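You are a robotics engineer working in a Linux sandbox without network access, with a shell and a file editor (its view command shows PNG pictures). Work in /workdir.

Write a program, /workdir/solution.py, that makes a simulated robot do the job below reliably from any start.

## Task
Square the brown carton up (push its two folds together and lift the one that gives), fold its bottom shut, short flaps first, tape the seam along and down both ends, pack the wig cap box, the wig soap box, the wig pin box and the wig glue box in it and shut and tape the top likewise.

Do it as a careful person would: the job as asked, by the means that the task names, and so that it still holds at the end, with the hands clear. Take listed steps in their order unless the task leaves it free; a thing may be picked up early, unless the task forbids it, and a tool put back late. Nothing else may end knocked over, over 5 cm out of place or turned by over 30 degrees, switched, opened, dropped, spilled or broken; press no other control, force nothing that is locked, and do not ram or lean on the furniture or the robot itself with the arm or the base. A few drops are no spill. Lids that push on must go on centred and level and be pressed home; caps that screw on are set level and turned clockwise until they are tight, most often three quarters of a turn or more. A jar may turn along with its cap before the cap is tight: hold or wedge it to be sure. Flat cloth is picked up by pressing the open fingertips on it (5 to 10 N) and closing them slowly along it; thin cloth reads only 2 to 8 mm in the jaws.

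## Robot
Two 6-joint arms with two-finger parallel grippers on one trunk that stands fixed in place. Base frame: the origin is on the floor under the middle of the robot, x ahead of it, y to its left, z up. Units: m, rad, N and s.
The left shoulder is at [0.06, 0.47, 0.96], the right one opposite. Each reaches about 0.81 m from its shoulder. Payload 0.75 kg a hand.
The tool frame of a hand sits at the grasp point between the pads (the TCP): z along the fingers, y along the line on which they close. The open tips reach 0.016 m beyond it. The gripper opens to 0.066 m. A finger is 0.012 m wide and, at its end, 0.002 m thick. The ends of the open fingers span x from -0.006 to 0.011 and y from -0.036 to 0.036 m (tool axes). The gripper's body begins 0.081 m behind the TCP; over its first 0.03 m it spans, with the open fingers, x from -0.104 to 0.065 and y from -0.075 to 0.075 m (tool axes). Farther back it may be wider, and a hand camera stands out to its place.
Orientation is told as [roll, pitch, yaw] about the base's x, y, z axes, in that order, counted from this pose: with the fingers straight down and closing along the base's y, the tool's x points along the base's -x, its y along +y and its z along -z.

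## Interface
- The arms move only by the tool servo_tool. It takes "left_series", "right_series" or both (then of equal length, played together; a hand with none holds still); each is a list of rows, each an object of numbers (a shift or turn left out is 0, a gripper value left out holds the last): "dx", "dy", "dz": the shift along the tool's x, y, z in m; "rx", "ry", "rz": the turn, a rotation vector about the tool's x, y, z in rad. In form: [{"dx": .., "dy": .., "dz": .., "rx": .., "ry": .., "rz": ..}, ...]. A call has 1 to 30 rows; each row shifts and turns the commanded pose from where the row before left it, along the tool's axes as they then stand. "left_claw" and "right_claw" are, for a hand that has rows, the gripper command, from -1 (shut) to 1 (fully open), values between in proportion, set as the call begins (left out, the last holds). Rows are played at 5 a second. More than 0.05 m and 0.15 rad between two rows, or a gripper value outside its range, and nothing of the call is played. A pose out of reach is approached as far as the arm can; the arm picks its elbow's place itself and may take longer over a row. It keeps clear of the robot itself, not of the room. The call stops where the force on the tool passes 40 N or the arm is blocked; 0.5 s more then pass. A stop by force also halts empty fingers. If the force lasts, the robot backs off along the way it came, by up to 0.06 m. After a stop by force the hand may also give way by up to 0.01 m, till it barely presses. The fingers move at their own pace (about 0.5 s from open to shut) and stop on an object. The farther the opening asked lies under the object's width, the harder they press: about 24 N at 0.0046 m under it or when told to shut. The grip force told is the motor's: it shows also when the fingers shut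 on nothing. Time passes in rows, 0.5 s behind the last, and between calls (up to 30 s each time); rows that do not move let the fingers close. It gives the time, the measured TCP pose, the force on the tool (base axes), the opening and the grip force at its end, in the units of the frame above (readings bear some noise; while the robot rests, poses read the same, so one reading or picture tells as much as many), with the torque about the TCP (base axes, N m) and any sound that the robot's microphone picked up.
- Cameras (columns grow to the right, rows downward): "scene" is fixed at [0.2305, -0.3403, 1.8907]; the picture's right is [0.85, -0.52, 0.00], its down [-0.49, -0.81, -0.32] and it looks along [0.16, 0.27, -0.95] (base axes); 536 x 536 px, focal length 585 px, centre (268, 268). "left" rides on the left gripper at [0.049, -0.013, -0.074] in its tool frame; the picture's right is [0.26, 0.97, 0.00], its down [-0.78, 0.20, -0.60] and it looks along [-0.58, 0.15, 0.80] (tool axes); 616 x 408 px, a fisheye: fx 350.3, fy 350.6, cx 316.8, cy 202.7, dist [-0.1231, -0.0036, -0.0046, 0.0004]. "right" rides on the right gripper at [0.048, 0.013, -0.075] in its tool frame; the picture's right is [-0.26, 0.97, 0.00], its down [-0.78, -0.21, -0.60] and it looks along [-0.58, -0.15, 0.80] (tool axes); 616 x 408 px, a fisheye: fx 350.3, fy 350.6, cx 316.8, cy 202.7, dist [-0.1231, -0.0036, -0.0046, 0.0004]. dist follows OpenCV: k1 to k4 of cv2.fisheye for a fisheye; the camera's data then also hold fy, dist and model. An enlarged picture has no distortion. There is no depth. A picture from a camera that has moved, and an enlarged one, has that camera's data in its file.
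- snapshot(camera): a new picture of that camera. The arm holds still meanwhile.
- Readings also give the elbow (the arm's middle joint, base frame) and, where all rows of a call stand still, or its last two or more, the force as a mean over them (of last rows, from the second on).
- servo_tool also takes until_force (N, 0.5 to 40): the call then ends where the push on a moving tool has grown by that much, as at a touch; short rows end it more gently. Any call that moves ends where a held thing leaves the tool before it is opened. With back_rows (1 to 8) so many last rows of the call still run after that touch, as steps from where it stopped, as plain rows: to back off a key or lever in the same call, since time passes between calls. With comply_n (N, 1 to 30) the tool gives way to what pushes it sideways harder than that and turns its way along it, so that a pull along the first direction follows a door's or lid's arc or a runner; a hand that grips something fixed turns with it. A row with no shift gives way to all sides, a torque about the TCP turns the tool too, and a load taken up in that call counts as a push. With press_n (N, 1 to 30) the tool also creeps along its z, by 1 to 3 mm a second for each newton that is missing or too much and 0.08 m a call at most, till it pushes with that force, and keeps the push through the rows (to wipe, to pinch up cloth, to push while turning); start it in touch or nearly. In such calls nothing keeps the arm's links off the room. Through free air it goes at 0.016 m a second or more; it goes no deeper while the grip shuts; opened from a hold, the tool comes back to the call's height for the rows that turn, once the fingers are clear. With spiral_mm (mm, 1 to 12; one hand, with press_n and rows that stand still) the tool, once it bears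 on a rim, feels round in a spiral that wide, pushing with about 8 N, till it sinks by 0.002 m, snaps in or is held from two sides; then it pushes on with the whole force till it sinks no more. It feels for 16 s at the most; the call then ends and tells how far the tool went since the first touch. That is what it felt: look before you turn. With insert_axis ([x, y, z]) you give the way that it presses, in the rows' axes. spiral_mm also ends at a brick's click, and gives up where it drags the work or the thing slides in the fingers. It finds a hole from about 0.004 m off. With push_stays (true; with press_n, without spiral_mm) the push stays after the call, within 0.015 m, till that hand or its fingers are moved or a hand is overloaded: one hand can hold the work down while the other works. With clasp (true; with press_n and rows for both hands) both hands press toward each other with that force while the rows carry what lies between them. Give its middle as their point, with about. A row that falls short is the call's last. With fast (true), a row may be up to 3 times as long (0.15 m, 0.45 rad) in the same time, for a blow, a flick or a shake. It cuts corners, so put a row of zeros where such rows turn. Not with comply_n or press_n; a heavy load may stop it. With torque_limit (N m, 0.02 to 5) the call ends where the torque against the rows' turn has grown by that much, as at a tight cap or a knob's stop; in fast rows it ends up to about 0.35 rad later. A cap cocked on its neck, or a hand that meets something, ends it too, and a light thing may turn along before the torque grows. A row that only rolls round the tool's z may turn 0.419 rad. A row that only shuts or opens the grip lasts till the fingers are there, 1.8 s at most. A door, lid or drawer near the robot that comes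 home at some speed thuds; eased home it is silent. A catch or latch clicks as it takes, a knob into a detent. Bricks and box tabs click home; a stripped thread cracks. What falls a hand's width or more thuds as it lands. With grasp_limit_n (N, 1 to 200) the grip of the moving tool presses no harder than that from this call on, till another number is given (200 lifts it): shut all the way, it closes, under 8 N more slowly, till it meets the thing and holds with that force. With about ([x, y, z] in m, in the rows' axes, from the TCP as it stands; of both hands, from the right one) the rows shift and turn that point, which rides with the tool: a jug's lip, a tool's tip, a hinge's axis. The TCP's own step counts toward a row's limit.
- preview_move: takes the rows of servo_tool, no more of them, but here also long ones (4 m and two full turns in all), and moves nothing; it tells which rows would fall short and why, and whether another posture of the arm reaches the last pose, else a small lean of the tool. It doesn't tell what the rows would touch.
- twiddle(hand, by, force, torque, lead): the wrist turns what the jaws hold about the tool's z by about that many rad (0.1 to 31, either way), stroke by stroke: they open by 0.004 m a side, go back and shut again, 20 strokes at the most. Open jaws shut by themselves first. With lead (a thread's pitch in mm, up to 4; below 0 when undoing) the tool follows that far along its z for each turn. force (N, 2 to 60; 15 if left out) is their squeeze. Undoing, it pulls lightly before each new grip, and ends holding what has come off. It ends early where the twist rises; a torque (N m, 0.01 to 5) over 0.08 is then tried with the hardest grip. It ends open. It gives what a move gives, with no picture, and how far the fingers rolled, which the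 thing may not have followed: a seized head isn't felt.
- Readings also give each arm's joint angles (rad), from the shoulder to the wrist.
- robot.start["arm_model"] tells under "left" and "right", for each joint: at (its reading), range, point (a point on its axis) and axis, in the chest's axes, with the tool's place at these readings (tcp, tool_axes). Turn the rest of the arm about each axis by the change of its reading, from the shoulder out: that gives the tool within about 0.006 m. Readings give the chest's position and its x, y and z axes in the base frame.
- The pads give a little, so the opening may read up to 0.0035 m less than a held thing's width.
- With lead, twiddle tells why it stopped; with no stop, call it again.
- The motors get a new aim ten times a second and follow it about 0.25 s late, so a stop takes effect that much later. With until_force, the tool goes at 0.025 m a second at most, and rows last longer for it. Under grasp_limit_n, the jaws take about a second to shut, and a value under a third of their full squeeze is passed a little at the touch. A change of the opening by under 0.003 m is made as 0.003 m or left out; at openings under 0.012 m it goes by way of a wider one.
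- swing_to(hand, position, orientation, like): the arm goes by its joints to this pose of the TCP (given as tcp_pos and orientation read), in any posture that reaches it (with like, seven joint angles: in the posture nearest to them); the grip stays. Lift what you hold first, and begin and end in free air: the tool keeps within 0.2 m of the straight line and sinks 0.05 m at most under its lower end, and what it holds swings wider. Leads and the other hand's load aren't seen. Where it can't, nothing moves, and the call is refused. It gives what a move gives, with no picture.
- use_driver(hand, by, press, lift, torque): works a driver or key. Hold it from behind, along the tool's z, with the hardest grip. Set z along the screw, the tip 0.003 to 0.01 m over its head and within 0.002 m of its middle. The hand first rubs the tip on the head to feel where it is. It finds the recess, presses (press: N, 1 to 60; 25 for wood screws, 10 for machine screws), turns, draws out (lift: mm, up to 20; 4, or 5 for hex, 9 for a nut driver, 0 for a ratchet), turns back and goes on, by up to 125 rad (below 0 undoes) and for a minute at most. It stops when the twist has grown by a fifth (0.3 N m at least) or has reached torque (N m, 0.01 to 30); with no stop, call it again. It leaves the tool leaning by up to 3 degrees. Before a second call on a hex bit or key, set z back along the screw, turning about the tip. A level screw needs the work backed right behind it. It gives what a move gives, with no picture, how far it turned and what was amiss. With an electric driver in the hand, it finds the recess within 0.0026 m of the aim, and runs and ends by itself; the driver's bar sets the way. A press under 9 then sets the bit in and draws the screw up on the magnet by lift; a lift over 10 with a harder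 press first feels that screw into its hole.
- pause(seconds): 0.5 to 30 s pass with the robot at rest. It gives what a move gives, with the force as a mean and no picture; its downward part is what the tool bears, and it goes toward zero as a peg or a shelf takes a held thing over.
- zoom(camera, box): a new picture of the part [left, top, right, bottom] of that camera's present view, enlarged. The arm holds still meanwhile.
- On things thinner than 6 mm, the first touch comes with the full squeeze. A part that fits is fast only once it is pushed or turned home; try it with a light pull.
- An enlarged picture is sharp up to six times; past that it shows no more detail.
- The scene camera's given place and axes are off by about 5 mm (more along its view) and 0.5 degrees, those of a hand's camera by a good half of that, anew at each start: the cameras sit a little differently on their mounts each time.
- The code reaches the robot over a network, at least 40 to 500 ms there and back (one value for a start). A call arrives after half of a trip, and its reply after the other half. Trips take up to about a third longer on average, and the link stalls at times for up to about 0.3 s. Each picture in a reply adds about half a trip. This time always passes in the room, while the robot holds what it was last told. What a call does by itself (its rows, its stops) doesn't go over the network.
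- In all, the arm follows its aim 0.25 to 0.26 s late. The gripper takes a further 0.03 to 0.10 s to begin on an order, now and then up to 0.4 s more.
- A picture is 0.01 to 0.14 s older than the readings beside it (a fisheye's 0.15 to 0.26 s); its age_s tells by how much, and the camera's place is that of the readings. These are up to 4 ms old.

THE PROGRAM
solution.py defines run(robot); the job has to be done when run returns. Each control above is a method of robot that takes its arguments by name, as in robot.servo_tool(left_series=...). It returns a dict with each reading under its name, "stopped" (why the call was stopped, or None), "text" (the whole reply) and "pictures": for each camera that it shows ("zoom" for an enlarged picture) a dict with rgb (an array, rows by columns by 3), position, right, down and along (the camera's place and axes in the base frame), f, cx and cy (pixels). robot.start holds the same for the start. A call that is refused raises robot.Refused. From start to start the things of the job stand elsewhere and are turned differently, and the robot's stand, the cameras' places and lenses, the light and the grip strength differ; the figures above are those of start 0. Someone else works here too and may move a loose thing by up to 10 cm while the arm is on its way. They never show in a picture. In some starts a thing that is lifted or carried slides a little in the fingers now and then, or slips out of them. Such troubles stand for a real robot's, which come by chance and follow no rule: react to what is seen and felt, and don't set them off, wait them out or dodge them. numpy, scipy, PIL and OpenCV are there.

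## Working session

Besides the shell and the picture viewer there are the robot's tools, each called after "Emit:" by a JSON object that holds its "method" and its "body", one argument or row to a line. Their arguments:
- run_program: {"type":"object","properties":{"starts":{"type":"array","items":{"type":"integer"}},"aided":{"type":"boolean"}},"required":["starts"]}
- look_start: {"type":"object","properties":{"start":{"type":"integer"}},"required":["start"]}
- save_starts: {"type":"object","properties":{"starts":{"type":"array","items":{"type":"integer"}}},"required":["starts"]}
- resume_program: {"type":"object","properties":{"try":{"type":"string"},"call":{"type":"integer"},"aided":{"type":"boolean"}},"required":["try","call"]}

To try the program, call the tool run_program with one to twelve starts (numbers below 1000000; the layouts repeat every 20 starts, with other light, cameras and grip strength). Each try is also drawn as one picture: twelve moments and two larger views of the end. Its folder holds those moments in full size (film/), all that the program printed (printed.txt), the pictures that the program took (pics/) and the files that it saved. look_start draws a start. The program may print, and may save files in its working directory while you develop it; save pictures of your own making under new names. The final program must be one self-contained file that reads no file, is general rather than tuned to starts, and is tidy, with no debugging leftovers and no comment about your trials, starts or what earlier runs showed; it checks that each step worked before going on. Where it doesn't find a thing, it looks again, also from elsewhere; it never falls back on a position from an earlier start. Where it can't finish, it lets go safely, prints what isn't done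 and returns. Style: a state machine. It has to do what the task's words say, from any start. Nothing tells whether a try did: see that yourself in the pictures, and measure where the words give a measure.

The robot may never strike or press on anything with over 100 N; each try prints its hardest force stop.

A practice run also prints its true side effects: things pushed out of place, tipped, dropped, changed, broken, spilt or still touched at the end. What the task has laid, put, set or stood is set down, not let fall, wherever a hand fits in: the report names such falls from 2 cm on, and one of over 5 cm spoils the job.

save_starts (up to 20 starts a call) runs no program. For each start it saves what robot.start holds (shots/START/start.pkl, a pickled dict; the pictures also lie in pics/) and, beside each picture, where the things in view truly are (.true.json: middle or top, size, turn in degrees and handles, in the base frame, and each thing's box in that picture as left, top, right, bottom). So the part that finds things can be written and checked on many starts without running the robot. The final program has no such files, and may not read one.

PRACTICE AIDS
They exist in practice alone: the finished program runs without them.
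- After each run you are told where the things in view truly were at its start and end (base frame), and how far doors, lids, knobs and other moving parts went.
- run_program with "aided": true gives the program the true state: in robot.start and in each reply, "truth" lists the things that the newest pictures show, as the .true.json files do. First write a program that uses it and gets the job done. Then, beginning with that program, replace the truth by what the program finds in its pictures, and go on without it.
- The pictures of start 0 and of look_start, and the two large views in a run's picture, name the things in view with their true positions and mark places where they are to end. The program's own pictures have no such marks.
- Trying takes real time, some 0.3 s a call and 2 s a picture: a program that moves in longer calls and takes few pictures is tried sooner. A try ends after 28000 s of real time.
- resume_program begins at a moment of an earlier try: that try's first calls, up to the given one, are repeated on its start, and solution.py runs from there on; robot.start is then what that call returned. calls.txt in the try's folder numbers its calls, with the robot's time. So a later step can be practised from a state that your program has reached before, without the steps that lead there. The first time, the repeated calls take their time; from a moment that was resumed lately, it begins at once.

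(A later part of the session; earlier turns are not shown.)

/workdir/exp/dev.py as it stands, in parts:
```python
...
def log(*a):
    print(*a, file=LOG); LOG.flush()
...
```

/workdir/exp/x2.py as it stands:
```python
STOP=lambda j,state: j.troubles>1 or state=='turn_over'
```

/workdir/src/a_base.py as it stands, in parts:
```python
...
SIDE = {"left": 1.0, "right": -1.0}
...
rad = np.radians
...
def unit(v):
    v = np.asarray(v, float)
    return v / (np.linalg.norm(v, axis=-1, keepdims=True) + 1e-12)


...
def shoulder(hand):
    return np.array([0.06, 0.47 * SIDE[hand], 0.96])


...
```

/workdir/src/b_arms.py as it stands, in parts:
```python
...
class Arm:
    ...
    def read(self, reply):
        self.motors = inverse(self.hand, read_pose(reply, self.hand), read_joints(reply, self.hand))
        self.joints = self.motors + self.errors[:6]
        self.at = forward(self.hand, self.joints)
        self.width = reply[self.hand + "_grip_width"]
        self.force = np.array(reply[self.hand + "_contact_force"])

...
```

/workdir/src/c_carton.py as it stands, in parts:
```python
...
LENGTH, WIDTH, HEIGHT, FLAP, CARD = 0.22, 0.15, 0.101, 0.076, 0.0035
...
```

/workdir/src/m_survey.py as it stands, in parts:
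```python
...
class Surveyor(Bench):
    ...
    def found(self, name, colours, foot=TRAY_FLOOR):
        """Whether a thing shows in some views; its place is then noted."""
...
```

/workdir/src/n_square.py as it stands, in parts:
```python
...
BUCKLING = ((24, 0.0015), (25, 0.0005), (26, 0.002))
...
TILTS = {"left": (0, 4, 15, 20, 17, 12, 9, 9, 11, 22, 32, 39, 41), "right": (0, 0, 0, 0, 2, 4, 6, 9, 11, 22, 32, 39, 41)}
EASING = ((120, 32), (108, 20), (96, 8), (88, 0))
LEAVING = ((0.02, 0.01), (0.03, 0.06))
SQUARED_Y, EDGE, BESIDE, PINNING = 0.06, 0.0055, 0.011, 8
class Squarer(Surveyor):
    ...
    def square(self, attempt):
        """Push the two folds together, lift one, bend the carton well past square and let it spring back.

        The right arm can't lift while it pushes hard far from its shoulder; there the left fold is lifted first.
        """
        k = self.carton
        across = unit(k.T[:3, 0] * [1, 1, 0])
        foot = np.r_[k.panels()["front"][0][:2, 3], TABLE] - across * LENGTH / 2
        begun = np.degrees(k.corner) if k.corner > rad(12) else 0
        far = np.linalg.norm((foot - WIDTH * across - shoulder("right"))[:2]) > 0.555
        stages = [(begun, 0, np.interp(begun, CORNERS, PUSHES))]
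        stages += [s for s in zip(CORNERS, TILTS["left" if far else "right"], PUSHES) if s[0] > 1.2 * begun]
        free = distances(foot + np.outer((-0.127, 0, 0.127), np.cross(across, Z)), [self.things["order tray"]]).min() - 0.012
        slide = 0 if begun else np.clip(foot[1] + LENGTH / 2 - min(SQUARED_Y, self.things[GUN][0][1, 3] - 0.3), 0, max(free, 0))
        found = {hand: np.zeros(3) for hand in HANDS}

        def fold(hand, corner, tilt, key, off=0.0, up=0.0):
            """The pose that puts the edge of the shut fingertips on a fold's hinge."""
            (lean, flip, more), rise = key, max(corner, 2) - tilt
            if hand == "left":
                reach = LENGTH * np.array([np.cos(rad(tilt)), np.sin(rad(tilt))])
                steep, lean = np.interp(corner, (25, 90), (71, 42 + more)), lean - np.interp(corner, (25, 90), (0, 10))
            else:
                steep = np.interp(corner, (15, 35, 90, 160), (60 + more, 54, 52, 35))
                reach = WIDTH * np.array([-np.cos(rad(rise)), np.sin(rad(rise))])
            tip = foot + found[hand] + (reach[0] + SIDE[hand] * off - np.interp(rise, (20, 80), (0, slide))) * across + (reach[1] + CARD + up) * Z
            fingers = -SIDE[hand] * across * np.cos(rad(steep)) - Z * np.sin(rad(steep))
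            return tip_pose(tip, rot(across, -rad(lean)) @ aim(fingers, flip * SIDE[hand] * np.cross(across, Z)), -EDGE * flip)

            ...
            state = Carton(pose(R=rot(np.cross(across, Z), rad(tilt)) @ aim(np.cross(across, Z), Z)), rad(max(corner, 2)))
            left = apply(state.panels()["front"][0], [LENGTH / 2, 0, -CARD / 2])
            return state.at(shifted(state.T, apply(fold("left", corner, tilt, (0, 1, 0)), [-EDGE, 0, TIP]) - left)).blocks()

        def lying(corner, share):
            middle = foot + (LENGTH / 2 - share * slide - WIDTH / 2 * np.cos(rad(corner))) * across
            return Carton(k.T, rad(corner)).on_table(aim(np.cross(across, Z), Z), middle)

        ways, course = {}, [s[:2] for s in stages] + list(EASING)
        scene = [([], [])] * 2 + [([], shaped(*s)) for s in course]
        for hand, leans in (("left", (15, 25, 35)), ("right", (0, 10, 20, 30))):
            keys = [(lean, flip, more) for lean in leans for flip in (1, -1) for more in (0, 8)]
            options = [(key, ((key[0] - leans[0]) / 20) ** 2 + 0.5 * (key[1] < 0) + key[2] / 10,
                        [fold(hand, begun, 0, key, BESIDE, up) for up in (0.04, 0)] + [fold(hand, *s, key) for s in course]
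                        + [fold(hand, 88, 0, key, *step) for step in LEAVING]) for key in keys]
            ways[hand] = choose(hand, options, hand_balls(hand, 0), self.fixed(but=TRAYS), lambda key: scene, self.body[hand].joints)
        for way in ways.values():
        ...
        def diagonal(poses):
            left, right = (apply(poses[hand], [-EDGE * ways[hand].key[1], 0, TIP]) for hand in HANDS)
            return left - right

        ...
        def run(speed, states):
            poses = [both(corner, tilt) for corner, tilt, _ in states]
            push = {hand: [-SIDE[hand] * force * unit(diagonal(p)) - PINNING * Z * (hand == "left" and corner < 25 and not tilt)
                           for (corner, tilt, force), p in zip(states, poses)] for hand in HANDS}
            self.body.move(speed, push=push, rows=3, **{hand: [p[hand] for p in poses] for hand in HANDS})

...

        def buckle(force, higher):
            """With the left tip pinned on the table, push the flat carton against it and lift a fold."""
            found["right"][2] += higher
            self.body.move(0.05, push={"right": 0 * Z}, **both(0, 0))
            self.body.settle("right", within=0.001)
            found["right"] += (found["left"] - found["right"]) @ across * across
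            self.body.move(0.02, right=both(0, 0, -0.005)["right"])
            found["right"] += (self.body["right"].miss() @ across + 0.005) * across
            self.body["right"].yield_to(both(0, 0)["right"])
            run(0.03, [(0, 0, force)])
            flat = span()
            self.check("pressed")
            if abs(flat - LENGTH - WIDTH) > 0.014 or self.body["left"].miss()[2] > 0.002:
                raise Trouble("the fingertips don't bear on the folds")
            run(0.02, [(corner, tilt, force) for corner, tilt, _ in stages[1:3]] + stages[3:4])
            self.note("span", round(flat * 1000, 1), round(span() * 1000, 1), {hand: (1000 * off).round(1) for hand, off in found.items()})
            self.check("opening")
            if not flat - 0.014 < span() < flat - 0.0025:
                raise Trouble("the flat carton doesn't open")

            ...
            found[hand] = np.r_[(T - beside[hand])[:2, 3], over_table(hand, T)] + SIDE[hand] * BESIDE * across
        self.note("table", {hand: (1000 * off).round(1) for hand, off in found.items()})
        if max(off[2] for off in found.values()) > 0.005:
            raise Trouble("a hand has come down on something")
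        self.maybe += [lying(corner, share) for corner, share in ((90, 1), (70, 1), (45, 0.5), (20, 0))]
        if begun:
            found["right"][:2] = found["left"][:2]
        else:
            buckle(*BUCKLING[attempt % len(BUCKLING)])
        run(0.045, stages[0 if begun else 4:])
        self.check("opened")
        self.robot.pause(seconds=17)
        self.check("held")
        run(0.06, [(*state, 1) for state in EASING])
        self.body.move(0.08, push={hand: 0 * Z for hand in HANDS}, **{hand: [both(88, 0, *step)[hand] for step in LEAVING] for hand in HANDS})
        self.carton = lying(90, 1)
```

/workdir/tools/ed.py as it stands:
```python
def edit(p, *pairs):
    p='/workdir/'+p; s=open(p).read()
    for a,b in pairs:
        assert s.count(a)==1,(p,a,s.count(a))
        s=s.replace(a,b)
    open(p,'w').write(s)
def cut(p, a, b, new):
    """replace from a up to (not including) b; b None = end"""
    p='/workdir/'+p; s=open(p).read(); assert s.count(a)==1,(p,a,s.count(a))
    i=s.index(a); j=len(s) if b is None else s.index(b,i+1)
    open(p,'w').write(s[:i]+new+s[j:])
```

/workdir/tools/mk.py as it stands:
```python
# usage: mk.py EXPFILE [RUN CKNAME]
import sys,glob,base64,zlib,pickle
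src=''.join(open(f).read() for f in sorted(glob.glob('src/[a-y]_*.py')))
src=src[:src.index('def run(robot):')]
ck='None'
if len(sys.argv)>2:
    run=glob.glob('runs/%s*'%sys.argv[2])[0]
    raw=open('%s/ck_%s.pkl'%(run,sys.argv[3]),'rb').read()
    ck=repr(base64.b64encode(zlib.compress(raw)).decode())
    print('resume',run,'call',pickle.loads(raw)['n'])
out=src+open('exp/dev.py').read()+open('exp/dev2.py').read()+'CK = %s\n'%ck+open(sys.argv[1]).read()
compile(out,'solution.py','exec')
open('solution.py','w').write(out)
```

```bash
cd /workdir; for r in 43 46 31 48 36 44; do echo == $r; awk '/STATE stand_up/{exit} /STATE (look|drag|square)/{p=1} p' runs/101_start$r/log.txt | grep -v "travel\|cost\|STATE \(look\|retreat\)\|\.\. call" | sed 's/a move was stopped: stopped in//; s/: the force on the tool passed its limit at 40 N.*/ 40N/; s/ ez [-0-9,]*//g; s/ fl [-0-9,]*//g; s/q0\.[0-9]* [-0-9,]* | true/|/; s/array//g; s/  */ /g' | cut -c1-150 | head -32; done
```

```text
== 43
 SEEN 497,191,746 az90 co2 | 500,190,746 az90 co2
STATE drag [58 t87]
 SEEN 403,205,746 az89 co2 | 408,203,746 az88 co2
STATE square_up [72 t114]
 table {'left': ([-2.6, 11.3, -2.4]), 'right': ([ 0.2, -13.3, -1.5])}
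 [82 t141] pressed L m 0,0,0 w0 R m 0,1,-2 w0 | true 409,214,746 az89 co2
 TROUBLE row 11 (right hand) 40N
 SEEN 404,211,746 az89 co2 | 412,214,746 az89 co2
STATE square_up [93 t157]
 table {'left': ([-3.4, 10.4, -2.2]), 'right': ([ -2.1, -12.3, -1.6])}
 [105 t205] pressed L m 1,0,0 w0 R m -1,1,-4 w0 | true 412,219,747 az89 co2
 TROUBLE row 10 (right hand) 40N
 SEEN 405,217,746 az90 co2 | 408,219,746 az89 co2
STATE drag [116 t221]
 SEEN 400,210,746 az88 co2 | 407,208,746 az88 co2
STATE square_up [129 t267]
 table {'left': ([-2.6, 10.8, -2.1]), 'right': ([ -0.2, -12.9, -1.6])}
 [140 t289] pressed L m 0,0,0 w0 R m 0,1,-2 w0 | true 408,219,746 az88 co2
 TROUBLE row 11 (right hand) 40N
 SEEN 399,219,746 az87 co2 | 406,218,746 az88 co2
STATE drag [151 t304]
 SEEN 404,209,746 az88 co2 | 411,208,746 az88 co2
STATE square_up [164 t350]
 table {'left': ([-3.6, 11.1, -2.3]), 'right': ([ -1. , -12.8, -1.5])}
 [176 t379] pressed L m 1,0,0 w0 R m 2,1,-2 w0 | true 412,218,746 az87 co2
 span 368.7 365.9 {'left': ([-3.6, 11.1, -2.3]), 'right': ([-0.1, 11.2, -0. ])}
 [177 t383] opening L m 0,0,-1 w0 R m -5,0,-12 w0 | true 412,215,773 az88 co15
 TROUBLE row 3 (right hand) 40N
 SEEN 409,213,746 az86 co2 | 414,217,746 az87 co2
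GIVE UP square_up row 3 (right hand) 40N
END square_up taped 0 ['wig cap box', 'wig soap box', 'wig pin box', 'wig glue box'] t433
== 46
 SEEN 349,189,746 az90 co2 | 350,190,746 az90 co2
STATE drag [58 t72]
 SEEN 391,188,746 az90 co2 | 387,185,746 az90 co2
STATE square_up [72 t95]
 table {'left': ([-3.4, 11.2, -1.3]), 'right': ([ -0.1, -11.4, -0. ])}
 [84 t122] pressed L m 1,1,0 w0 R m 1,1,-4 w0 | true 387,195,746 az90 co2
 span 369.9 365.8 {'left': ([-3.4, 11.2, -1.3]), 'right': ([-0.1, 11.2, 1.5])}
 [85 t126] opening L m 0,0,0 w0 R m -3,0,-11 w0 | true 387,191,774 az90 co16
 TROUBLE row 4 (right hand) 40N
 SEEN 369,193,746 az90 co2 | 370,193,747 az89 co2
STATE drag [96 t138]
 SEEN 387,184,746 az90 co2 | 389,183,746 az89 co2
STATE square_up [109 t180]
 table {'left': ([-2.2, 9.8, -1.3]), 'right': ([-1.5, -9.6, 0.3])}
 [121 t207] pressed L m 0,0,0 w0 R m 0,0,-4 w0 | true 390,189,746 az89 co2
 span 370.1 365.6 {'left': ([-2.2, 9.8, -1.3]), 'right': ([-1.5, 10. , 0.8])}
 [122 t211] opening L m 0,0,-1 w0 R m -6,0,-11 w0 | true 390,185,774 az89 co16
 TROUBLE row 4 (right hand) 40N
 SEEN 395,188,746 az87 co2 | 393,187,747 az87 co3
STATE square_up [133 t223]
 table {'left': ([-2.1, 11.3, -1.5]), 'right': ([ -1.2, -10.3, 0.2])}
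 [145 t267] pressed L m 1,0,0 w0 R m 0,0,-5 w0 | true 394,193,748 az87 co4
 span 368.6 365.1 {'left': ([-2.1, 11.3, -1.5]), 'right': ([-0. , 12.4, 2.2])}
 [146 t271] opening L m 0,-1,0 w0 R m -3,-1,-13 w0 | true 391,189,777 az87 co18
 TROUBLE row 3 (right hand) 40N
 SEEN 386,194,746 az87 co2 | 387,193,747 az87 co2
STATE drag [157 t283]
 SEEN 403,184,746 az87 co2 | 401,184,746 az87 co2
STATE square_up [170 t325]
 table {'left': ([-3.2, 10.4, -1.4]), 'right': ([ -2.2, -10.3, -0.6])}
 [182 t351] pressed L m 1,0,0 w0 R m -1,0,-6 w0 | true 401,189,747 az86 co3
 span 369.2 365.5 {'left': ([-3.2, 10.4, -1.4]), 'right': ([-1.1, 10.7, 0.9])}
== 31
 SEEN 500,142,746 az90 co2 | 500,140,746 az90 co2
STATE drag [58 t74]
 SEEN 411,120,746 az89 co2 | 416,115,746 az88 co2
STATE square_up [72 t99]
 table {'left': ([-2.6, 12.2, -2.9]), 'right': ([ -1.3, -13.5, -0.6])}
 [81 t124] pressed L m 1,0,0 w0 R m -2,1,-6 w0 | true 416,125,748 az87 co2
 span 370.8 370.3 {'left': ([-2.6, 12.2, -2.9]), 'right': ([-0.8, 9.9, 0.9])}
 [82 t127] opening L m 0,1,0 w0 R m 0,-2,-1 w0 | true 417,128,773 az88 co2
 TROUBLE the flat carton doesn't open
 SEEN 417,131,746 az89 co2 | 417,128,746 az88 co2
STATE square_up [92 t139]
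 table {'left': ([-3.2, 11.5, -2.8]), 'right': ([ -0.7, -12.6, -0.6])}
 [104 t182] pressed L m 0,0,0 w0 R m 2,0,-5 w0 | true 418,136,747 az88 co2
 TROUBLE row 8 (right hand) 40N
 SEEN 414,139,746 az88 co2 | 413,136,746 az87 co2
STATE drag [115 t195]
 SEEN 416,124,746 az86 co2 | 420,118,746 az86 co2
STATE square_up [128 t240]
 table {'left': ([-2.8, 10.7, -2.9]), 'right': ([ -1.4, -12.4, -0.5])}
 [140 t268] pressed L m 1,0,0 w0 R m -1,0,-3 w0 | true 421,128,746 az86 co2
 TROUBLE row 9 (right hand) 40N
 SEEN 415,132,746 az84 co2 | 418,128,746 az85 co2
STATE square_up [151 t282]
 table {'left': ([-2.6, 11.2, -3.1]), 'right': ([ -1.8, -13.7, -0.6])}
 [162 t328] pressed L m 1,-1,0 w0 R m 0,0,-6 w0 | true 419,135,747 az84 co2
 TROUBLE row 7 (right hand) 40N
 SEEN 415,138,746 az84 co2 | 415,135,746 az83 co2
STATE drag [173 t341]
 SEEN 420,125,746 az85 co2 | 422,121,746 az83 co2
GIVE UP square_up row 7 (right hand) 40N
END square_up taped 0 ['wig cap box', 'wig soap box', 'wig pin box', 'wig glue box'] t404
== 48
 SEEN 461,141,746 az90 co2 | 450,140,746 az90 co2
STATE drag [58 t80]
 SEEN 399,137,746 az89 co2 | 394,137,746 az89 co2
STATE square_up [72 t104]
 table {'left': ([-1.4, 10.2, -0.1]), 'right': ([ 0.3, -12.2, 1.5])}
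 [81 t129] pressed L m 0,0,0 w0 R m 0,0,-3 w0 | true 397,145,746 az89 co2
 TROUBLE row 9 (right hand) 40N
 SEEN 395,146,746 az87 co2 | 389,145,746 az87 co2
STATE square_up [92 t144]
 table {'left': ([-1.8, 10.7, 0.2]), 'right': ([ 0.8, -13.6, 1.4])}
 [101 t188] pressed L m 0,0,0 w0 R m 0,0,-2 w0 | true 390,154,746 az87 co2
 TROUBLE row 9 (right hand) 40N
 SEEN 397,154,746 az87 co2 | 388,153,746 az86 co2
STATE square_up [112 t203]
 table {'left': ([-2.4, 10.5, -0.3]), 'right': ([ 1.5, -11. , 1.8])}
 [122 t246] pressed L m -9,-22,1 w0 R m -21,25,11 w0 | true 384,139,747 az88 co2
 TROUBLE the fingertips don't bear on the folds
 SEEN 390,135,745 az89 co1 | 383,133,746 az89 co2
STATE square_up [132 t258]
 table {'left': ([-1.8, 11.4, 0.1]), 'right': ([ -2.3, -11.2, 1.7])}
 [141 t279] pressed L m 0,0,0 w0 R m 0,1,-3 w0 | true 384,143,746 az89 co2
 TROUBLE row 9 (right hand) 40N
 SEEN 388,145,745 az88 co1 | 381,143,746 az88 co2
STATE drag [152 t294]
 SEEN 411,133,745 az88 co1 | 399,132,746 az88 co2
GIVE UP square_up row 9 (right hand) 40N
END square_up taped 0 ['wig cap box', 'wig soap box', 'wig pin box', 'wig glue box'] t339
== 36
 SEEN 405,139,746 az90 co2 | 400,140,746 az90 co2
STATE square_up [58 t86]
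 table {'left': ([-3.2, 10.8, 0.2]), 'right': ([ 0.7, -12. , 1.5])}
 [69 t110] pressed L m 0,0,0 w0 R m 0,1,-6 w0 | true 400,147,747 az90 co2
 TROUBLE row 8 (right hand) 40N
 SEEN 398,147,745 az88 co1 | 396,147,746 az88 co2
STATE square_up [80 t125]
 table {'left': ([-1.5, 10.8, 0.1]), 'right': ([ -0.3, -11.6, 1.4])}
 [92 t171] pressed L m 1,0,0 w0 R m -2,0,-5 w0 | true 396,154,747 az88 co2
 TROUBLE row 9 (right hand) 40N
 SEEN 399,153,745 az86 co1 | 393,154,746 az87 co2
STATE square_up [103 t186]
 table {'left': ([-2.8, 10. , -0.1]), 'right': ([ -1.2, -12.3, 1.5])}
 [115 t234] pressed L m 0,0,0 w0 R m -2,1,-6 w0 | true 393,160,748 az87 co3
 TROUBLE row 8 (right hand) 40N
 SEEN 393,159,745 az86 co1 | 389,159,746 az86 co2
STATE drag [126 t249]
 SEEN 402,135,745 az86 co1 | 400,135,746 az86 co2
STATE square_up [140 t297]
 table {'left': ([-1.5, 11.4, -0. ]), 'right': ([ 0.5, -12.2, 1.4])}
 [152 t327] pressed L m 0,0,0 w0 R m 1,0,-2 w0 | true 402,143,746 az86 co2
 span 369.2 363.9 {'left': ([-1.5, 11.4, -0. ]), 'right': ([ 2.3, 11.7, 2.9])}
 [153 t331] opening L m 1,0,0 w0 R m -1,1,1 w0 | true 403,148,771 az86 co21
 [155 t339] opened L m -4,-3,0 w0 R m -2,3,0 w0 | true 394,42,892 az87 co135
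 [156 t357] held L m -4,-3,0 w0 R m -2,3,0 w0 | true 395,41,895 az177 co135
 SEEN 399,65,818 az86 co92 | 398,65,819 az86 co91
== 44
 SEEN 446,141,746 az90 co2 | 450,140,746 az90 co2
STATE drag [58 t72]
 SEEN 406,129,746 az87 co2 | 408,130,746 az88 co2
STATE square_up [72 t97]
 table {'left': ([-2.2, 11.3, -0.8]), 'right': ([ 0. , -11.2, 1.8])}
 [83 t124] pressed L m 1,0,0 w0 R m 0,1,-2 w0 | true 408,139,746 az88 co2
 span 368.2 363.6 {'left': ([-2.2, 11.3, -0.8]), 'right': ([ 1.2, 12. , 3.3])}
 [84 t127] opening L m 1,0,0 w0 R m -1,1,1 w0 | true 408,144,771 az88 co21
 [86 t135] opened L m -2,-3,1 w0 R m -2,3,1 w0 | true 402,45,893 az89 co135
 [87 t153] held L m -2,-3,1 w0 R m -2,3,1 w0 | true 403,43,895 az179 co135
 SEEN 399,65,818 az88 co92 | 404,67,819 az89 co92
```

```bash
cd /workdir && cat tools/h.py tools/hj.py | head -40; for a in "101_start48 80 83" "101_start44 82 86" "101_start46 83 87" "101_start47 60 80"; do echo == $a; python3 tools/h.py $a right | tail -5 | cut -c1-170; done
```

```text
import pickle,sys,glob,numpy as np
exec(''.join(open(f).read() for f in sorted(glob.glob('/workdir/src/[a-d]_*.py'))))
np.set_printoptions(precision=1,suppress=True,linewidth=200)
d=glob.glob('/workdir/runs/%s*'%sys.argv[1])[0]; a,b=int(sys.argv[2]),int(sys.argv[3]); hands=sys.argv[4:] or HANDS
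f=open(d+'/hist.pkl','rb')
while True:
    try: n,k,r,arms=pickle.load(f)
    except EOFError: break
    if a<=n<=b:
        s='%d %s t%.0f'%(n,k[:5],r.get('time',0))
        for h in hands:
            if h+'_tcp_pos' not in r: continue
            A=Arm(h); A.__dict__.update(arms[h]); A.read(r)
            s+=' | %s tip %s goal %s sent-mot %s F %s push %s w%.0f'%(h[0],apply(A.at,TIP*Z)*1000,apply(A.goal,TIP*Z)*1000,(A.sent[:3,3]-forward(h,A.motors)[:3,3])*1000,A.force,A.push,A.width*1000)
        print(s)
# joint-space errors: hj.py RUN a b hand
import pickle,sys,glob,numpy as np
exec(''.join(open(f).read() for f in sorted(glob.glob('/workdir/src/[a-d]_*.py'))))
np.set_printoptions(precision=1,suppress=True,linewidth=200)
d=glob.glob('/workdir/runs/%s*'%sys.argv[1])[0]; a,b=int(sys.argv[2]),int(sys.argv[3]); h=sys.argv[4]
f=open(d+'/hist.pkl','rb')
while True:
    try: n,k,r,arms=pickle.load(f)
    except EOFError: break
    if a<=n<=b and h+'_tcp_pos' in r:
        A=Arm(h); A.__dict__.update(arms[h]); A.read(r); qs=inverse(h,A.sent,A.motors); sag,fr=yielding(h,A.joints,A.at)
        q=A.motors; T=forward(h,q); base=rot(Z,q[0]); fore=base@rot(Y,q[1]+q[2]); axes=np.array([Z,base[:,1],base[:,1],fore[:,2],(fore@rot(Z,q[3]))[:,1],T[:3,2]])
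        tau=torques(h,q,T,A.force)+axes@np.array(r[h+'_wrist_torque'])
        print(n,'q',np.round(A.motors,2).tolist()[:5],'K*err',((A.motors-qs-sag)*STIFFNESS)[:5],'fr',(fr*STIFFNESS)[1:3],'tau',tau[:5],'F',A.force)
== 101_start48 80 83
80 servo t128 | r tip [397.5 -41.4 747.5] goal [396.8 -37.6 749.7] sent-mot [1.4 8.1 7.5] F [-12.6 -16.    4.6] push [0. 0. 0.] w0
81 servo t129 | r tip [396.8 -41.1 747.1] goal [396.7 -41.3 749.7] sent-mot [-12.5  37.2  41. ] F [ 12.9 -13.4  -8. ] push [ 0.3 24.  -0.5] w0
82 servo t132 | r tip [385.4 -41.2 747.9] goal [396.8 -32.2 795.4] sent-mot [ 4.  27.1 77.3] F [-2.6 -2.9  1.2] push [ 0.1 12.9 -1.9] w0
83 servo t133 | r tip [385.6 -41.3 747.9] goal [385.4 -41.2 747.9] sent-mot [ 4.7  5.5 15.4] F [-2.5 -2.8  1.5] push [0. 0. 0.] w0
== 101_start44 82 86
82 servo t123 | r tip [399.8 -49.5 748.1] goal [397.9 -45.1 749.9] sent-mot [0.2 9.2 7.7] F [-11.4 -17.4   5.3] push [0. 0. 0.] w0
83 servo t124 | r tip [397.8 -48.4 748.1] goal [397.7 -49.3 749.9] sent-mot [-10.4  35.9  41.6] F [  9.3 -13.8  -8.3] push [ 1.  24.  -0.6] w0
84 servo t127 | r tip [396.9 -39.1 796.6] goal [398.2 -40.2 795.7] sent-mot [-4.5 17.1 30.7] F [ 8.9  0.  -4.8] push [ 0.6 12.8 -2. ] w0
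85 servo t134 | r tip [396.3 -38.7 893.3] goal [398.1 -41.5 892.7] sent-mot [0.5 0.4 5.8] F [5.1 3.2 3.4] push [ 0.2  5.  -0.3] w0
86 servo t135 | r tip [395.7 -38.1 893.5] goal [398.1 -41.5 892.7] sent-mot [0.2 0.8 4.4] F [ 1.9 -0.2  4.3] push [ 0.2  5.  -0.3] w0
== 101_start46 83 87
83 servo t121 | r tip [393.1   9.6 742.8] goal [390.6  14.8 747.5] sent-mot [0.2 9.9 9.9] F [-14.3 -21.2   6.6] push [0. 0. 0.] w0
84 servo t122 | r tip [391.9  10.4 743.2] goal [390.6   9.8 747.5] sent-mot [-16.2  35.7  46.1] F [ 11.8 -14.5  -7.1] push [-0.2 24.  -0.5] w0
85 servo t126 | r tip [387.1  10.5 743.6] goal [390.6  10.4 755.2] sent-mot [ 1.8 23.4 58.6] F [ 20.7  10.4 -19.9] push [-0.1 12.9  1.5] w0
86 servo t127 | r tip [384.1   6.8 743.3] goal [390.6 -10.5 890.9] sent-mot [  3.8 -16.7 153.2] F [-8.1 -9.2  2. ] push [-0.1  5.  -0.3] w0
87 servo t128 | r tip [384.4   6.7 743.3] goal [384.1   6.8 743.3] sent-mot [ 4.6  5.5 17.1] F [-8.  -9.1  2.7] push [0. 0. 0.] w0
== 101_start47 60 80
76 servo t123 | r tip [ 421.  -142.4  786. ] goal [ 419.7 -142.   786.7] sent-mot [4.7 3.  5.8] F [-11.6  -5.9   3.2] push [0. 0. 0.] w0
77 servo t125 | r tip [ 418.1 -143.9  743.9] goal [ 419.7 -142.   746.1] sent-mot [4.6 2.2 4.4] F [-9.6 -6.2  6.9] push [0. 0. 0.] w0
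78 servo t127 | r tip [ 419.1 -143.7  743.5] goal [ 419.7 -142.   746.1] sent-mot [ -4.2  -3.4 -13.4] F [-2.2 -4.9 22. ] push [-0. -0. -8.] w0
79 servo t128 | r tip [ 420.4 -143.3  751.4] goal [ 419.1 -143.7  749.6] sent-mot [ 5.2  3.7 19.7] F [10.1  6.3 -8.7] push [0. 0. 0.] w0
80 servo t129 | r tip [ 419.  -142.8  750.2] goal [ 419.1 -143.7  749.6] sent-mot [ 0.8 -0.4  1.6] F [1.  0.2 4.6] push [0. 0. 0.] w0
```

```bash
cd /workdir && for a in "101_start48 80 82" "101_start44 82 85" "101_start46 83 86" "101_start43 175 178" "101_start31 80 82" "101_start47 81 85"; do echo == $a; python3 tools/hj.py $a right | cut -c1-190; done; grep -c . /dev/null; grep -h "call.*stopped in row" runs/101_start4[68]/log.txt | head -2 | cut -c1-400
```

```text
== 101_start48 80 82
80 q [0.81, 0.76, 1.49, 0.4, 0.7] K*err [-1.1 -2.4  4.8 -0.  -0.4] fr [2.5 2.8] tau [-0.2  1.4  6.1 -0.6  3.2] F [-12.6 -16.    4.6]
81 q [0.81, 0.76, 1.49, 0.4, 0.69] K*err [-7.8  4.   3.9 -2.6  2.4] fr [2.5 2.8] tau [-9.8  4.6  2.7 -2.6 -0.6] F [ 12.9 -13.4  -8. ]
82 q [0.82, 0.76, 1.5, 0.42, 0.72] K*err [-2.1 12.5 -1.9 -3.4 -0.9] fr [2.5 2.8] tau [ 0.2  0.1  1.1 -0.2  0.7] F [-2.6 -2.9  1.2]
== 101_start44 82 85
82 q [0.79, 0.74, 1.53, 0.45, 0.61] K*err [-1.5 -2.3  4.  -0.3 -0.1] fr [2.5 2.8] tau [-1.4  0.8  5.8 -0.8  2.9] F [-11.4 -17.4   5.3]
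83 q [0.79, 0.74, 1.53, 0.47, 0.6] K*err [-7.6  3.9  4.7 -2.4  2.2] fr [2.5 2.8] tau [-8.5  5.1  3.6 -2.5 -0.4] F [  9.3 -13.8  -8.3]
84 q [0.79, 0.64, 1.54, 0.5, 0.65] K*err [-3.2  2.7 -0.7 -1.8  1. ] fr [2.4 2.9] tau [-3.8  1.6 -0.8 -1.  -1.6] F [ 8.9  0.  -4.8]
85 q [0.69, 0.42, 1.74, 1.1, 0.63] K*err [ 0.2 -1.3 -4.2 -1.   0.2] fr [2.3 2.9] tau [-0.7 -1.9 -2.8  0.5 -0.5] F [5.1 3.2 3.4]
== 101_start46 83 86
83 q [0.83, 0.84, 1.39, 0.62, 0.64] K*err [-1.3 -2.4  5.1 -0.6 -0.2] fr [2.6 2.9] tau [-0.5  1.1  6.8 -1.   3.6] F [-14.3 -21.2   6.6]
84 q [0.83, 0.83, 1.39, 0.64, 0.63] K*err [-8.1  4.4  2.8 -2.3  1.8] fr [2.6 2.9] tau [-10.2   4.8   3.4  -2.6  -1. ] F [ 11.8 -14.5  -7.1]
85 q [0.83, 0.83, 1.42, 0.68, 0.63] K*err [-3.1  7.7 -2.4 -2.   1.7] fr [2.6 2.8] tau [-6.1  7.4 -1.3 -1.1 -3.6] F [ 20.7  10.4 -19.9]
86 q [0.82, 0.81, 1.46, 0.77, 0.61] K*err [ 10.   34.8 -55.6  -8.2 -14.2] fr [2.5 2.8] tau [ 0.8  1.4  3.9 -0.5  2.1] F [-8.1 -9.2  2. ]
== 101_start43 175 178
175 q [0.9, 0.93, 1.14, 0.31, 0.76] K*err [-1.3 -2.8  4.9 -0.6  0. ] fr [2.7 2.9] tau [-0.9  1.1  6.7 -0.7  4.4] F [-14.8 -23.9   6.9]
176 q [0.9, 0.92, 1.16, 0.33, 0.74] K*err [-7.9  4.2  3.8 -2.5  2.6] fr [2.7 2.9] tau [-11.    2.6  -0.7  -2.7  -1.8] F [20.8 -2.4 -6.5]
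177 q [0.89, 0.9, 1.22, 0.41, 0.68] K*err [-2.7  8.2 -2.3 -2.1  2.4] fr [2.7 2.9] tau [-5.9  5.8 -4.3 -1.1 -4.9] F [ 26.8  21.6 -19.8]
178 q [0.88, 0.88, 1.27, 0.48, 0.65] K*err [ 11.6  37.6 -99.3 -22.3   0.9] fr [2.6 2.9] tau [ 0.8  1.3  4.8 -0.4  2.8] F [-11.2 -13.8   3.3]
== 101_start31 80 82
80 q [0.76, 0.75, 1.51, 0.42, 0.67] K*err [-1.7 -2.   4.2 -0.8  0.5] fr [2.5 2.8] tau [-1.   2.   7.8 -1.   3.9] F [-15.6 -20.4   5.1]
81 q [0.76, 0.75, 1.53, 0.45, 0.65] K*err [-7.7  4.6  3.5 -2.2  2. ] fr [2.5 2.8] tau [-10.2   5.1   1.6  -2.3  -1.6] F [ 16.3 -10.4 -10.9]
82 q [0.75, 0.65, 1.55, 0.49, 0.7] K*err [-4.3  2.8  1.  -1.7  0.5] fr [2.4 2.9] tau [-6.3  1.6 -1.3 -1.5 -2.4] F [13.2 -2.5 -5.9]
== 101_start47 81 85
81 q [0.58, 0.63, 1.75, 0.63, 0.62] K*err [ 0.4 -1.8 -2.4 -0.2  0.2] fr [2.3 2.7] tau [ 0.7 -1.2  0.1  0.2  0.6] F [-2.7 -0.4  3.5]
82 q [0.57, 0.63, 1.75, 0.64, 0.63] K*err [ 0.2  1.8  1.9 -0.4 -0.1] fr [2.3 2.7] tau [ 0.5  3.2  1.6 -0.4 -0.2] F [-0.7  0.9 -7.3]
83 q [0.62, 0.67, 1.66, 0.6, 0.65] K*err [-0.8 -2.   2.8  0.5 -0.2] fr [2.4 2.7] tau [ 0.5  0.6  4.3 -0.5  2.1] F [-11.2  -8.9   3.8]
84 q [0.63, 0.67, 1.66, 0.61, 0.64] K*err [-7.5  3.2  3.5 -2.4  1.1] fr [2.4 2.7] tau [-10.1   3.5   2.   -2.2  -1.5] F [ 11.8 -16.3  -6.2]
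85 q [0.63, 0.57, 1.67, 0.64, 0.71] K*err [-3.1  2.1 -0.4 -1.5  0.3] fr [2.3 2.8] tau [-4.8  1.4 -0.6 -1.1 -1.7] F [ 9.  -4.2 -4.2]
0
  .. call 86 servo_tool ['stopped in row 4 (right hand): the force on the tool passed its limit at 40 N (the readings are from after the stop); the commanded pose is now the measured one']
  .. call 123 servo_tool ['stopped in row 4 (right hand): the force on the tool passed its limit at 40 N (the readings are from after the stop); the commanded pose is now the measured one']
```

```bash
cd /workdir && diff keep/src_096/n_square.py src/n_square.py | cut -c1-190 | grep '^<'; for r in 100_start23 100_start26 100_start28 096_start3 096_start6 095_start3 095_start6; do echo == $r; awk '/STATE stand_up/{exit} /STATE (square)/{p=1} p' runs/$r/log.txt | grep "pressed\|opening\|opened\|TROUBLE" | sed 's/a move was stopped: stopped in//; s/: the force on the tool passed its limit at 40 N.*/ 40N/; s/ ez [-0-9,]*//g; s/ fl [-0-9,]*//g; s/ w0//g; s/  */ /g' | cut -c1-110 | head -12; done
```

```text
< BUCKLING = ((24, 0.0015), (26, 0.003), (26, 0.0))
< TILTS = {"left": (2, 8, 20, 24, 18, 12, 9, 9, 11, 22, 32, 39, 41), "right": (0, 0, 0, 0, 2, 4, 6, 9, 11, 22, 32, 39, 41)}
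<         far = np.linalg.norm((foot - WIDTH * across - shoulder("right"))[:2]) > 0.53
<                 reach = -WIDTH * np.cos(rad(rise)), max(WIDTH * np.sin(rad(rise)), 2 * EDGE * np.cos(rad(steep)) - CARD)
<             pinned = [None if corner > 25 else "right" if tilt else "left" for corner, tilt, _ in states]
<             push = {hand: [-SIDE[hand] * state[2] * unit(diagonal(p)) - PINNING * Z * (hand == low) for state, p, low in zip(states, poses, pinned)]
<                     for hand in HANDS}
<             found[hand] = np.r_[(T - beside[hand])[:2, 3], over_table(hand, T)] + SIDE[hand] * BESIDE * across * (not begun)
<         if not begun:
== 100_start23
 [84 t118] pressed L m 0,0,0 R m 1,1,-1 | true 410,211,746 az86 co2
 TROUBLE row 6 (right hand) 40N
 [105 t172] pressed L m -5,-19,0 R m -25,33,15 | true 411,198,746 az87 co2
 TROUBLE the fingertips don't bear on the folds
 [139 t243] pressed L m 0,0,0 R m 1,0,-4 | true 412,216,747 az88 co2
 [140 t248] opening L m -1,1,-1 R m 0,1,1 | true 411,210,784 az88 co22
 TROUBLE row 11 (left hand) 40N
 TROUBLE row 3 (left hand): the force on the tool passed its limit at 42 N (the readings are from after the st
== 100_start26
 [81 t115] pressed L m 1,0,0 R m 1,0,-2 | true 385,194,746 az90 co2
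 TROUBLE row 7 (right hand) 40N
 [117 t195] pressed L m 0,0,0 R m 0,0,-3 | true 386,198,746 az90 co2
 [118 t200] opening L m 1,1,0 R m -4,1,-2 | true 387,193,782 az90 co21
 [120 t209] opened L m -2,-2,-1 R m -3,3,-1 | true 386,74,892 az90 co135
== 100_start28
 [81 t117] pressed L m 0,0,0 R m 0,0,-3 | true 393,146,746 az88 co2
 TROUBLE row 9 (right hand) 40N
 [104 t172] pressed L m -11,-25,1 R m -20,26,11 | true 392,130,746 az90 co2
 TROUBLE the fingertips don't bear on the folds
 [123 t202] pressed L m 0,1,0 R m 1,0,-1 | true 393,139,746 az90 co2
 [124 t207] opening L m 0,1,1 R m -2,1,0 | true 394,133,783 az90 co21
 [126 t216] opened L m -3,-3,2 R m -2,3,2 | true 392,42,893 az90 co135
== 096_start3
 [84 t126] pressed L m 0,0,0 R m 2,0,-2 | true 408,213,746 az89 co2
 [85 t131] opening L m -1,1,-1 R m -3,1,-1 | true 411,207,782 az91 co20
 [87 t141] opened L m -2,-2,0 R m -1,3,2 | true 412,91,892 az91 co134
== 096_start6
 [83 t134] pressed L m 1,0,0 R m 2,0,-2 | true 387,192,746 az90 co2
 TROUBLE row 9 (right hand) 40N
 [115 t190] pressed L m 0,0,0 R m 0,0,-3 | true 391,195,746 az90 co2
 [116 t195] opening L m 0,1,0 R m -3,1,-3 | true 391,190,783 az90 co21
 [118 t204] opened L m -3,-3,0 R m -2,3,0 | true 389,73,893 az90 co135
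== 095_start3
 [84 t129] pressed L m 1,0,0 R m 1,0,-3 | true 419,210,746 az88 co2
 [85 t134] opening L m 0,0,-1 R m -3,0,-2 | true 418,203,782 az89 co20
 [87 t143] opened L m -2,-4,0 R m -2,2,1 | true 412,95,892 az88 co135
== 095_start6
 [83 t133] pressed L m 1,0,0 R m -1,0,-6 | true 383,194,747 az90 co2
 [84 t138] opening L m 0,1,0 R m -1,1,-1 | true 382,189,785 az90 co23
 TROUBLE row 10 (left hand) 40N
 TROUBLE row 3 (left hand) 40N
 [121 t259] opened L m -2,-3,2 R m -1,1,3 | true 374,119,892 az96 co133
```

```bash
cd /workdir && cat > /tmp/e.py <<'E'
exec(open('/workdir/tools/ed.py').read())
cut('src/n_square.py','BUCKLING =','EASING =','''BUCKLING = ((24, 0.0012), (25, 0.0), (26, 0.0018))
# the corner's angle, the lower long wall's tilt, and the share of the buckling force: near the right shoulder, and far from it
OPENINGS = (((0, 0, 1), (2, 0, 1), (8, 0, 1), (20, 0, 0.54)),
            ((0, 0, 0.42), (2, -2.3, 0.55), (2, -4.6, 0.8), (2, -6.2, 1), (9, -4.5, 1), (22, 0, 0.52)))
CORNERS = (8, 20, 30, 45, 60, 75, 90, 101, 112, 122, 129, 131)
TILTS = (0, 0, 0, 2, 4, 6, 9, 11, 22, 32, 39, 41)
PUSHES = (24, 13, 10, 7, 6, 5, 4, 4, 4, 4, 4, 5)
''')
edit('src/n_square.py',
("The right arm can't lift while it pushes hard far from its shoulder; there the left fold is lifted first.",
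 "Far from its shoulder the right arm can't lift while it pushes hard; there the push grows as the fold rises."),
("""        far = np.linalg.norm((foot - WIDTH * across - shoulder("right"))[:2]) > 0.555
        stages = [(begun, 0, np.interp(begun, CORNERS, PUSHES))]
        stages += [s for s in zip(CORNERS, TILTS["left" if far else "right"], PUSHES) if s[0] > 1.2 * begun]
""","""        far = np.linalg.norm((foot - WIDTH * across - shoulder("right"))[:2]) > 0.535
        force, higher = BUCKLING[attempt % len(BUCKLING)]
        opening = [(begun, 0, np.interp(begun, CORNERS, PUSHES))] if begun else list(np.array(OPENINGS[int(far)]) * (1, 1, force))
        bending = [stage for stage in zip(CORNERS, TILTS, PUSHES) if stage[0] > 1.2 * opening[-1][0]]
"""),
("""            tip = foot + found[hand] + (reach[0] + SIDE[hand] * off - np.interp(rise, (20, 80), (0, slide)))""",
"""            reach += LENGTH * np.array([1 - np.cos(rad(tilt)), -np.sin(rad(tilt))]) * (tilt < 0)
            tip = foot + found[hand] + (reach[0] + SIDE[hand] * off - np.interp(rise, (22, 80), (0, slide)))"""),
("[s[:2] for s in stages] + list(EASING)","[stage[:2] for stage in opening + bending] + list(EASING)"),
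("""[-SIDE[hand] * force * unit(diagonal(p)) - PINNING * Z * (hand == "left" and corner < 25 and not tilt)
                           for (corner, tilt, force), p in zip(states, poses)]""",
"""[-SIDE[hand] * squeeze * unit(diagonal(p)) - PINNING * Z * (hand == "left" and corner < 25)
                           for (corner, _, squeeze), p in zip(states, poses)]"""),
("def buckle(force, higher):","def buckle():"),
("run(0.03, [(0, 0, force)])","run(0.03, opening[:1])"),
("run(0.02, [(corner, tilt, force) for corner, tilt, _ in stages[1:3]] + stages[3:4])","run(0.02, opening[1:])"),
("""            buckle(*BUCKLING[attempt % len(BUCKLING)])
        run(0.045, stages[0 if begun else 4:])""","""            buckle()
        run(0.045, opening * bool(begun) + bending)"""))
E
python3 /tmp/e.py; (for s in 3 8; do python3 tools/dry.py $s > /tmp/d$s.txt 2>&1 & done; wait); cat /tmp/d3.txt /tmp/d8.txt | cut -c1-150; grep "STATE square_up" runs/101_start{43,46,31,48,36,44}/log.txt | awk -F'[][ ]' '!s[$1]++{print $1,$4}'
```

```text
layout 3 [0.5   0.265]
  tape [0.384 0.129] pack [0.37 0.08] drag [-0.095  0.015]
  park            6s cpu 0.3 tl 10 
  stow_box cap   11s cpu 0.3 R 18 
  stow_box soa   14s cpu 0.3 R 12 
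  stow_box pin   13s cpu 0.1 R 18 
  total 819 s, cpu 17
layout 8 [0.45  0.215]
  tape [0.39  0.105] pack [0.39 0.  ] drag [-0.045 -0.003]
  park            9s cpu 0.3 l:trunk 3 
  spread_flaps   17s cpu 0.5 arms -0 
  total 792 s, cpu 17
runs/101_start43/log.txt:STATE 72
runs/101_start46/log.txt:STATE 72
runs/101_start31/log.txt:STATE 72
runs/101_start48/log.txt:STATE 72
runs/101_start36/log.txt:STATE 58
runs/101_start44/log.txt:STATE 72
```

```bash
cd /workdir && echo "STOP = lambda job, state: state == 'stand_up' or job.troubles > 2" > exp/x2.py && python3 tools/mk.py exp/x2.py
cat > tools/sq.sh <<'E'
cd /workdir; for r in "$@"; do echo == $r; awk '/STATE stand_up/{exit} /STATE (square)/{p=1} p' runs/$r/log.txt | grep "pressed\|opening\|opened\|TROUBLE\|span" | sed 's/a move was stopped: stopped in//; s/: the force on the tool passed its limit at \([0-9]*\) N.*/ \1N/; s/ ez [-0-9,]*//g; s/ fl [-0-9,]*//g; s/ w0//g; s/{.*//; s/  */ /g' | cut -c1-110 | head -14; done
E
```

```text
(no output)
```

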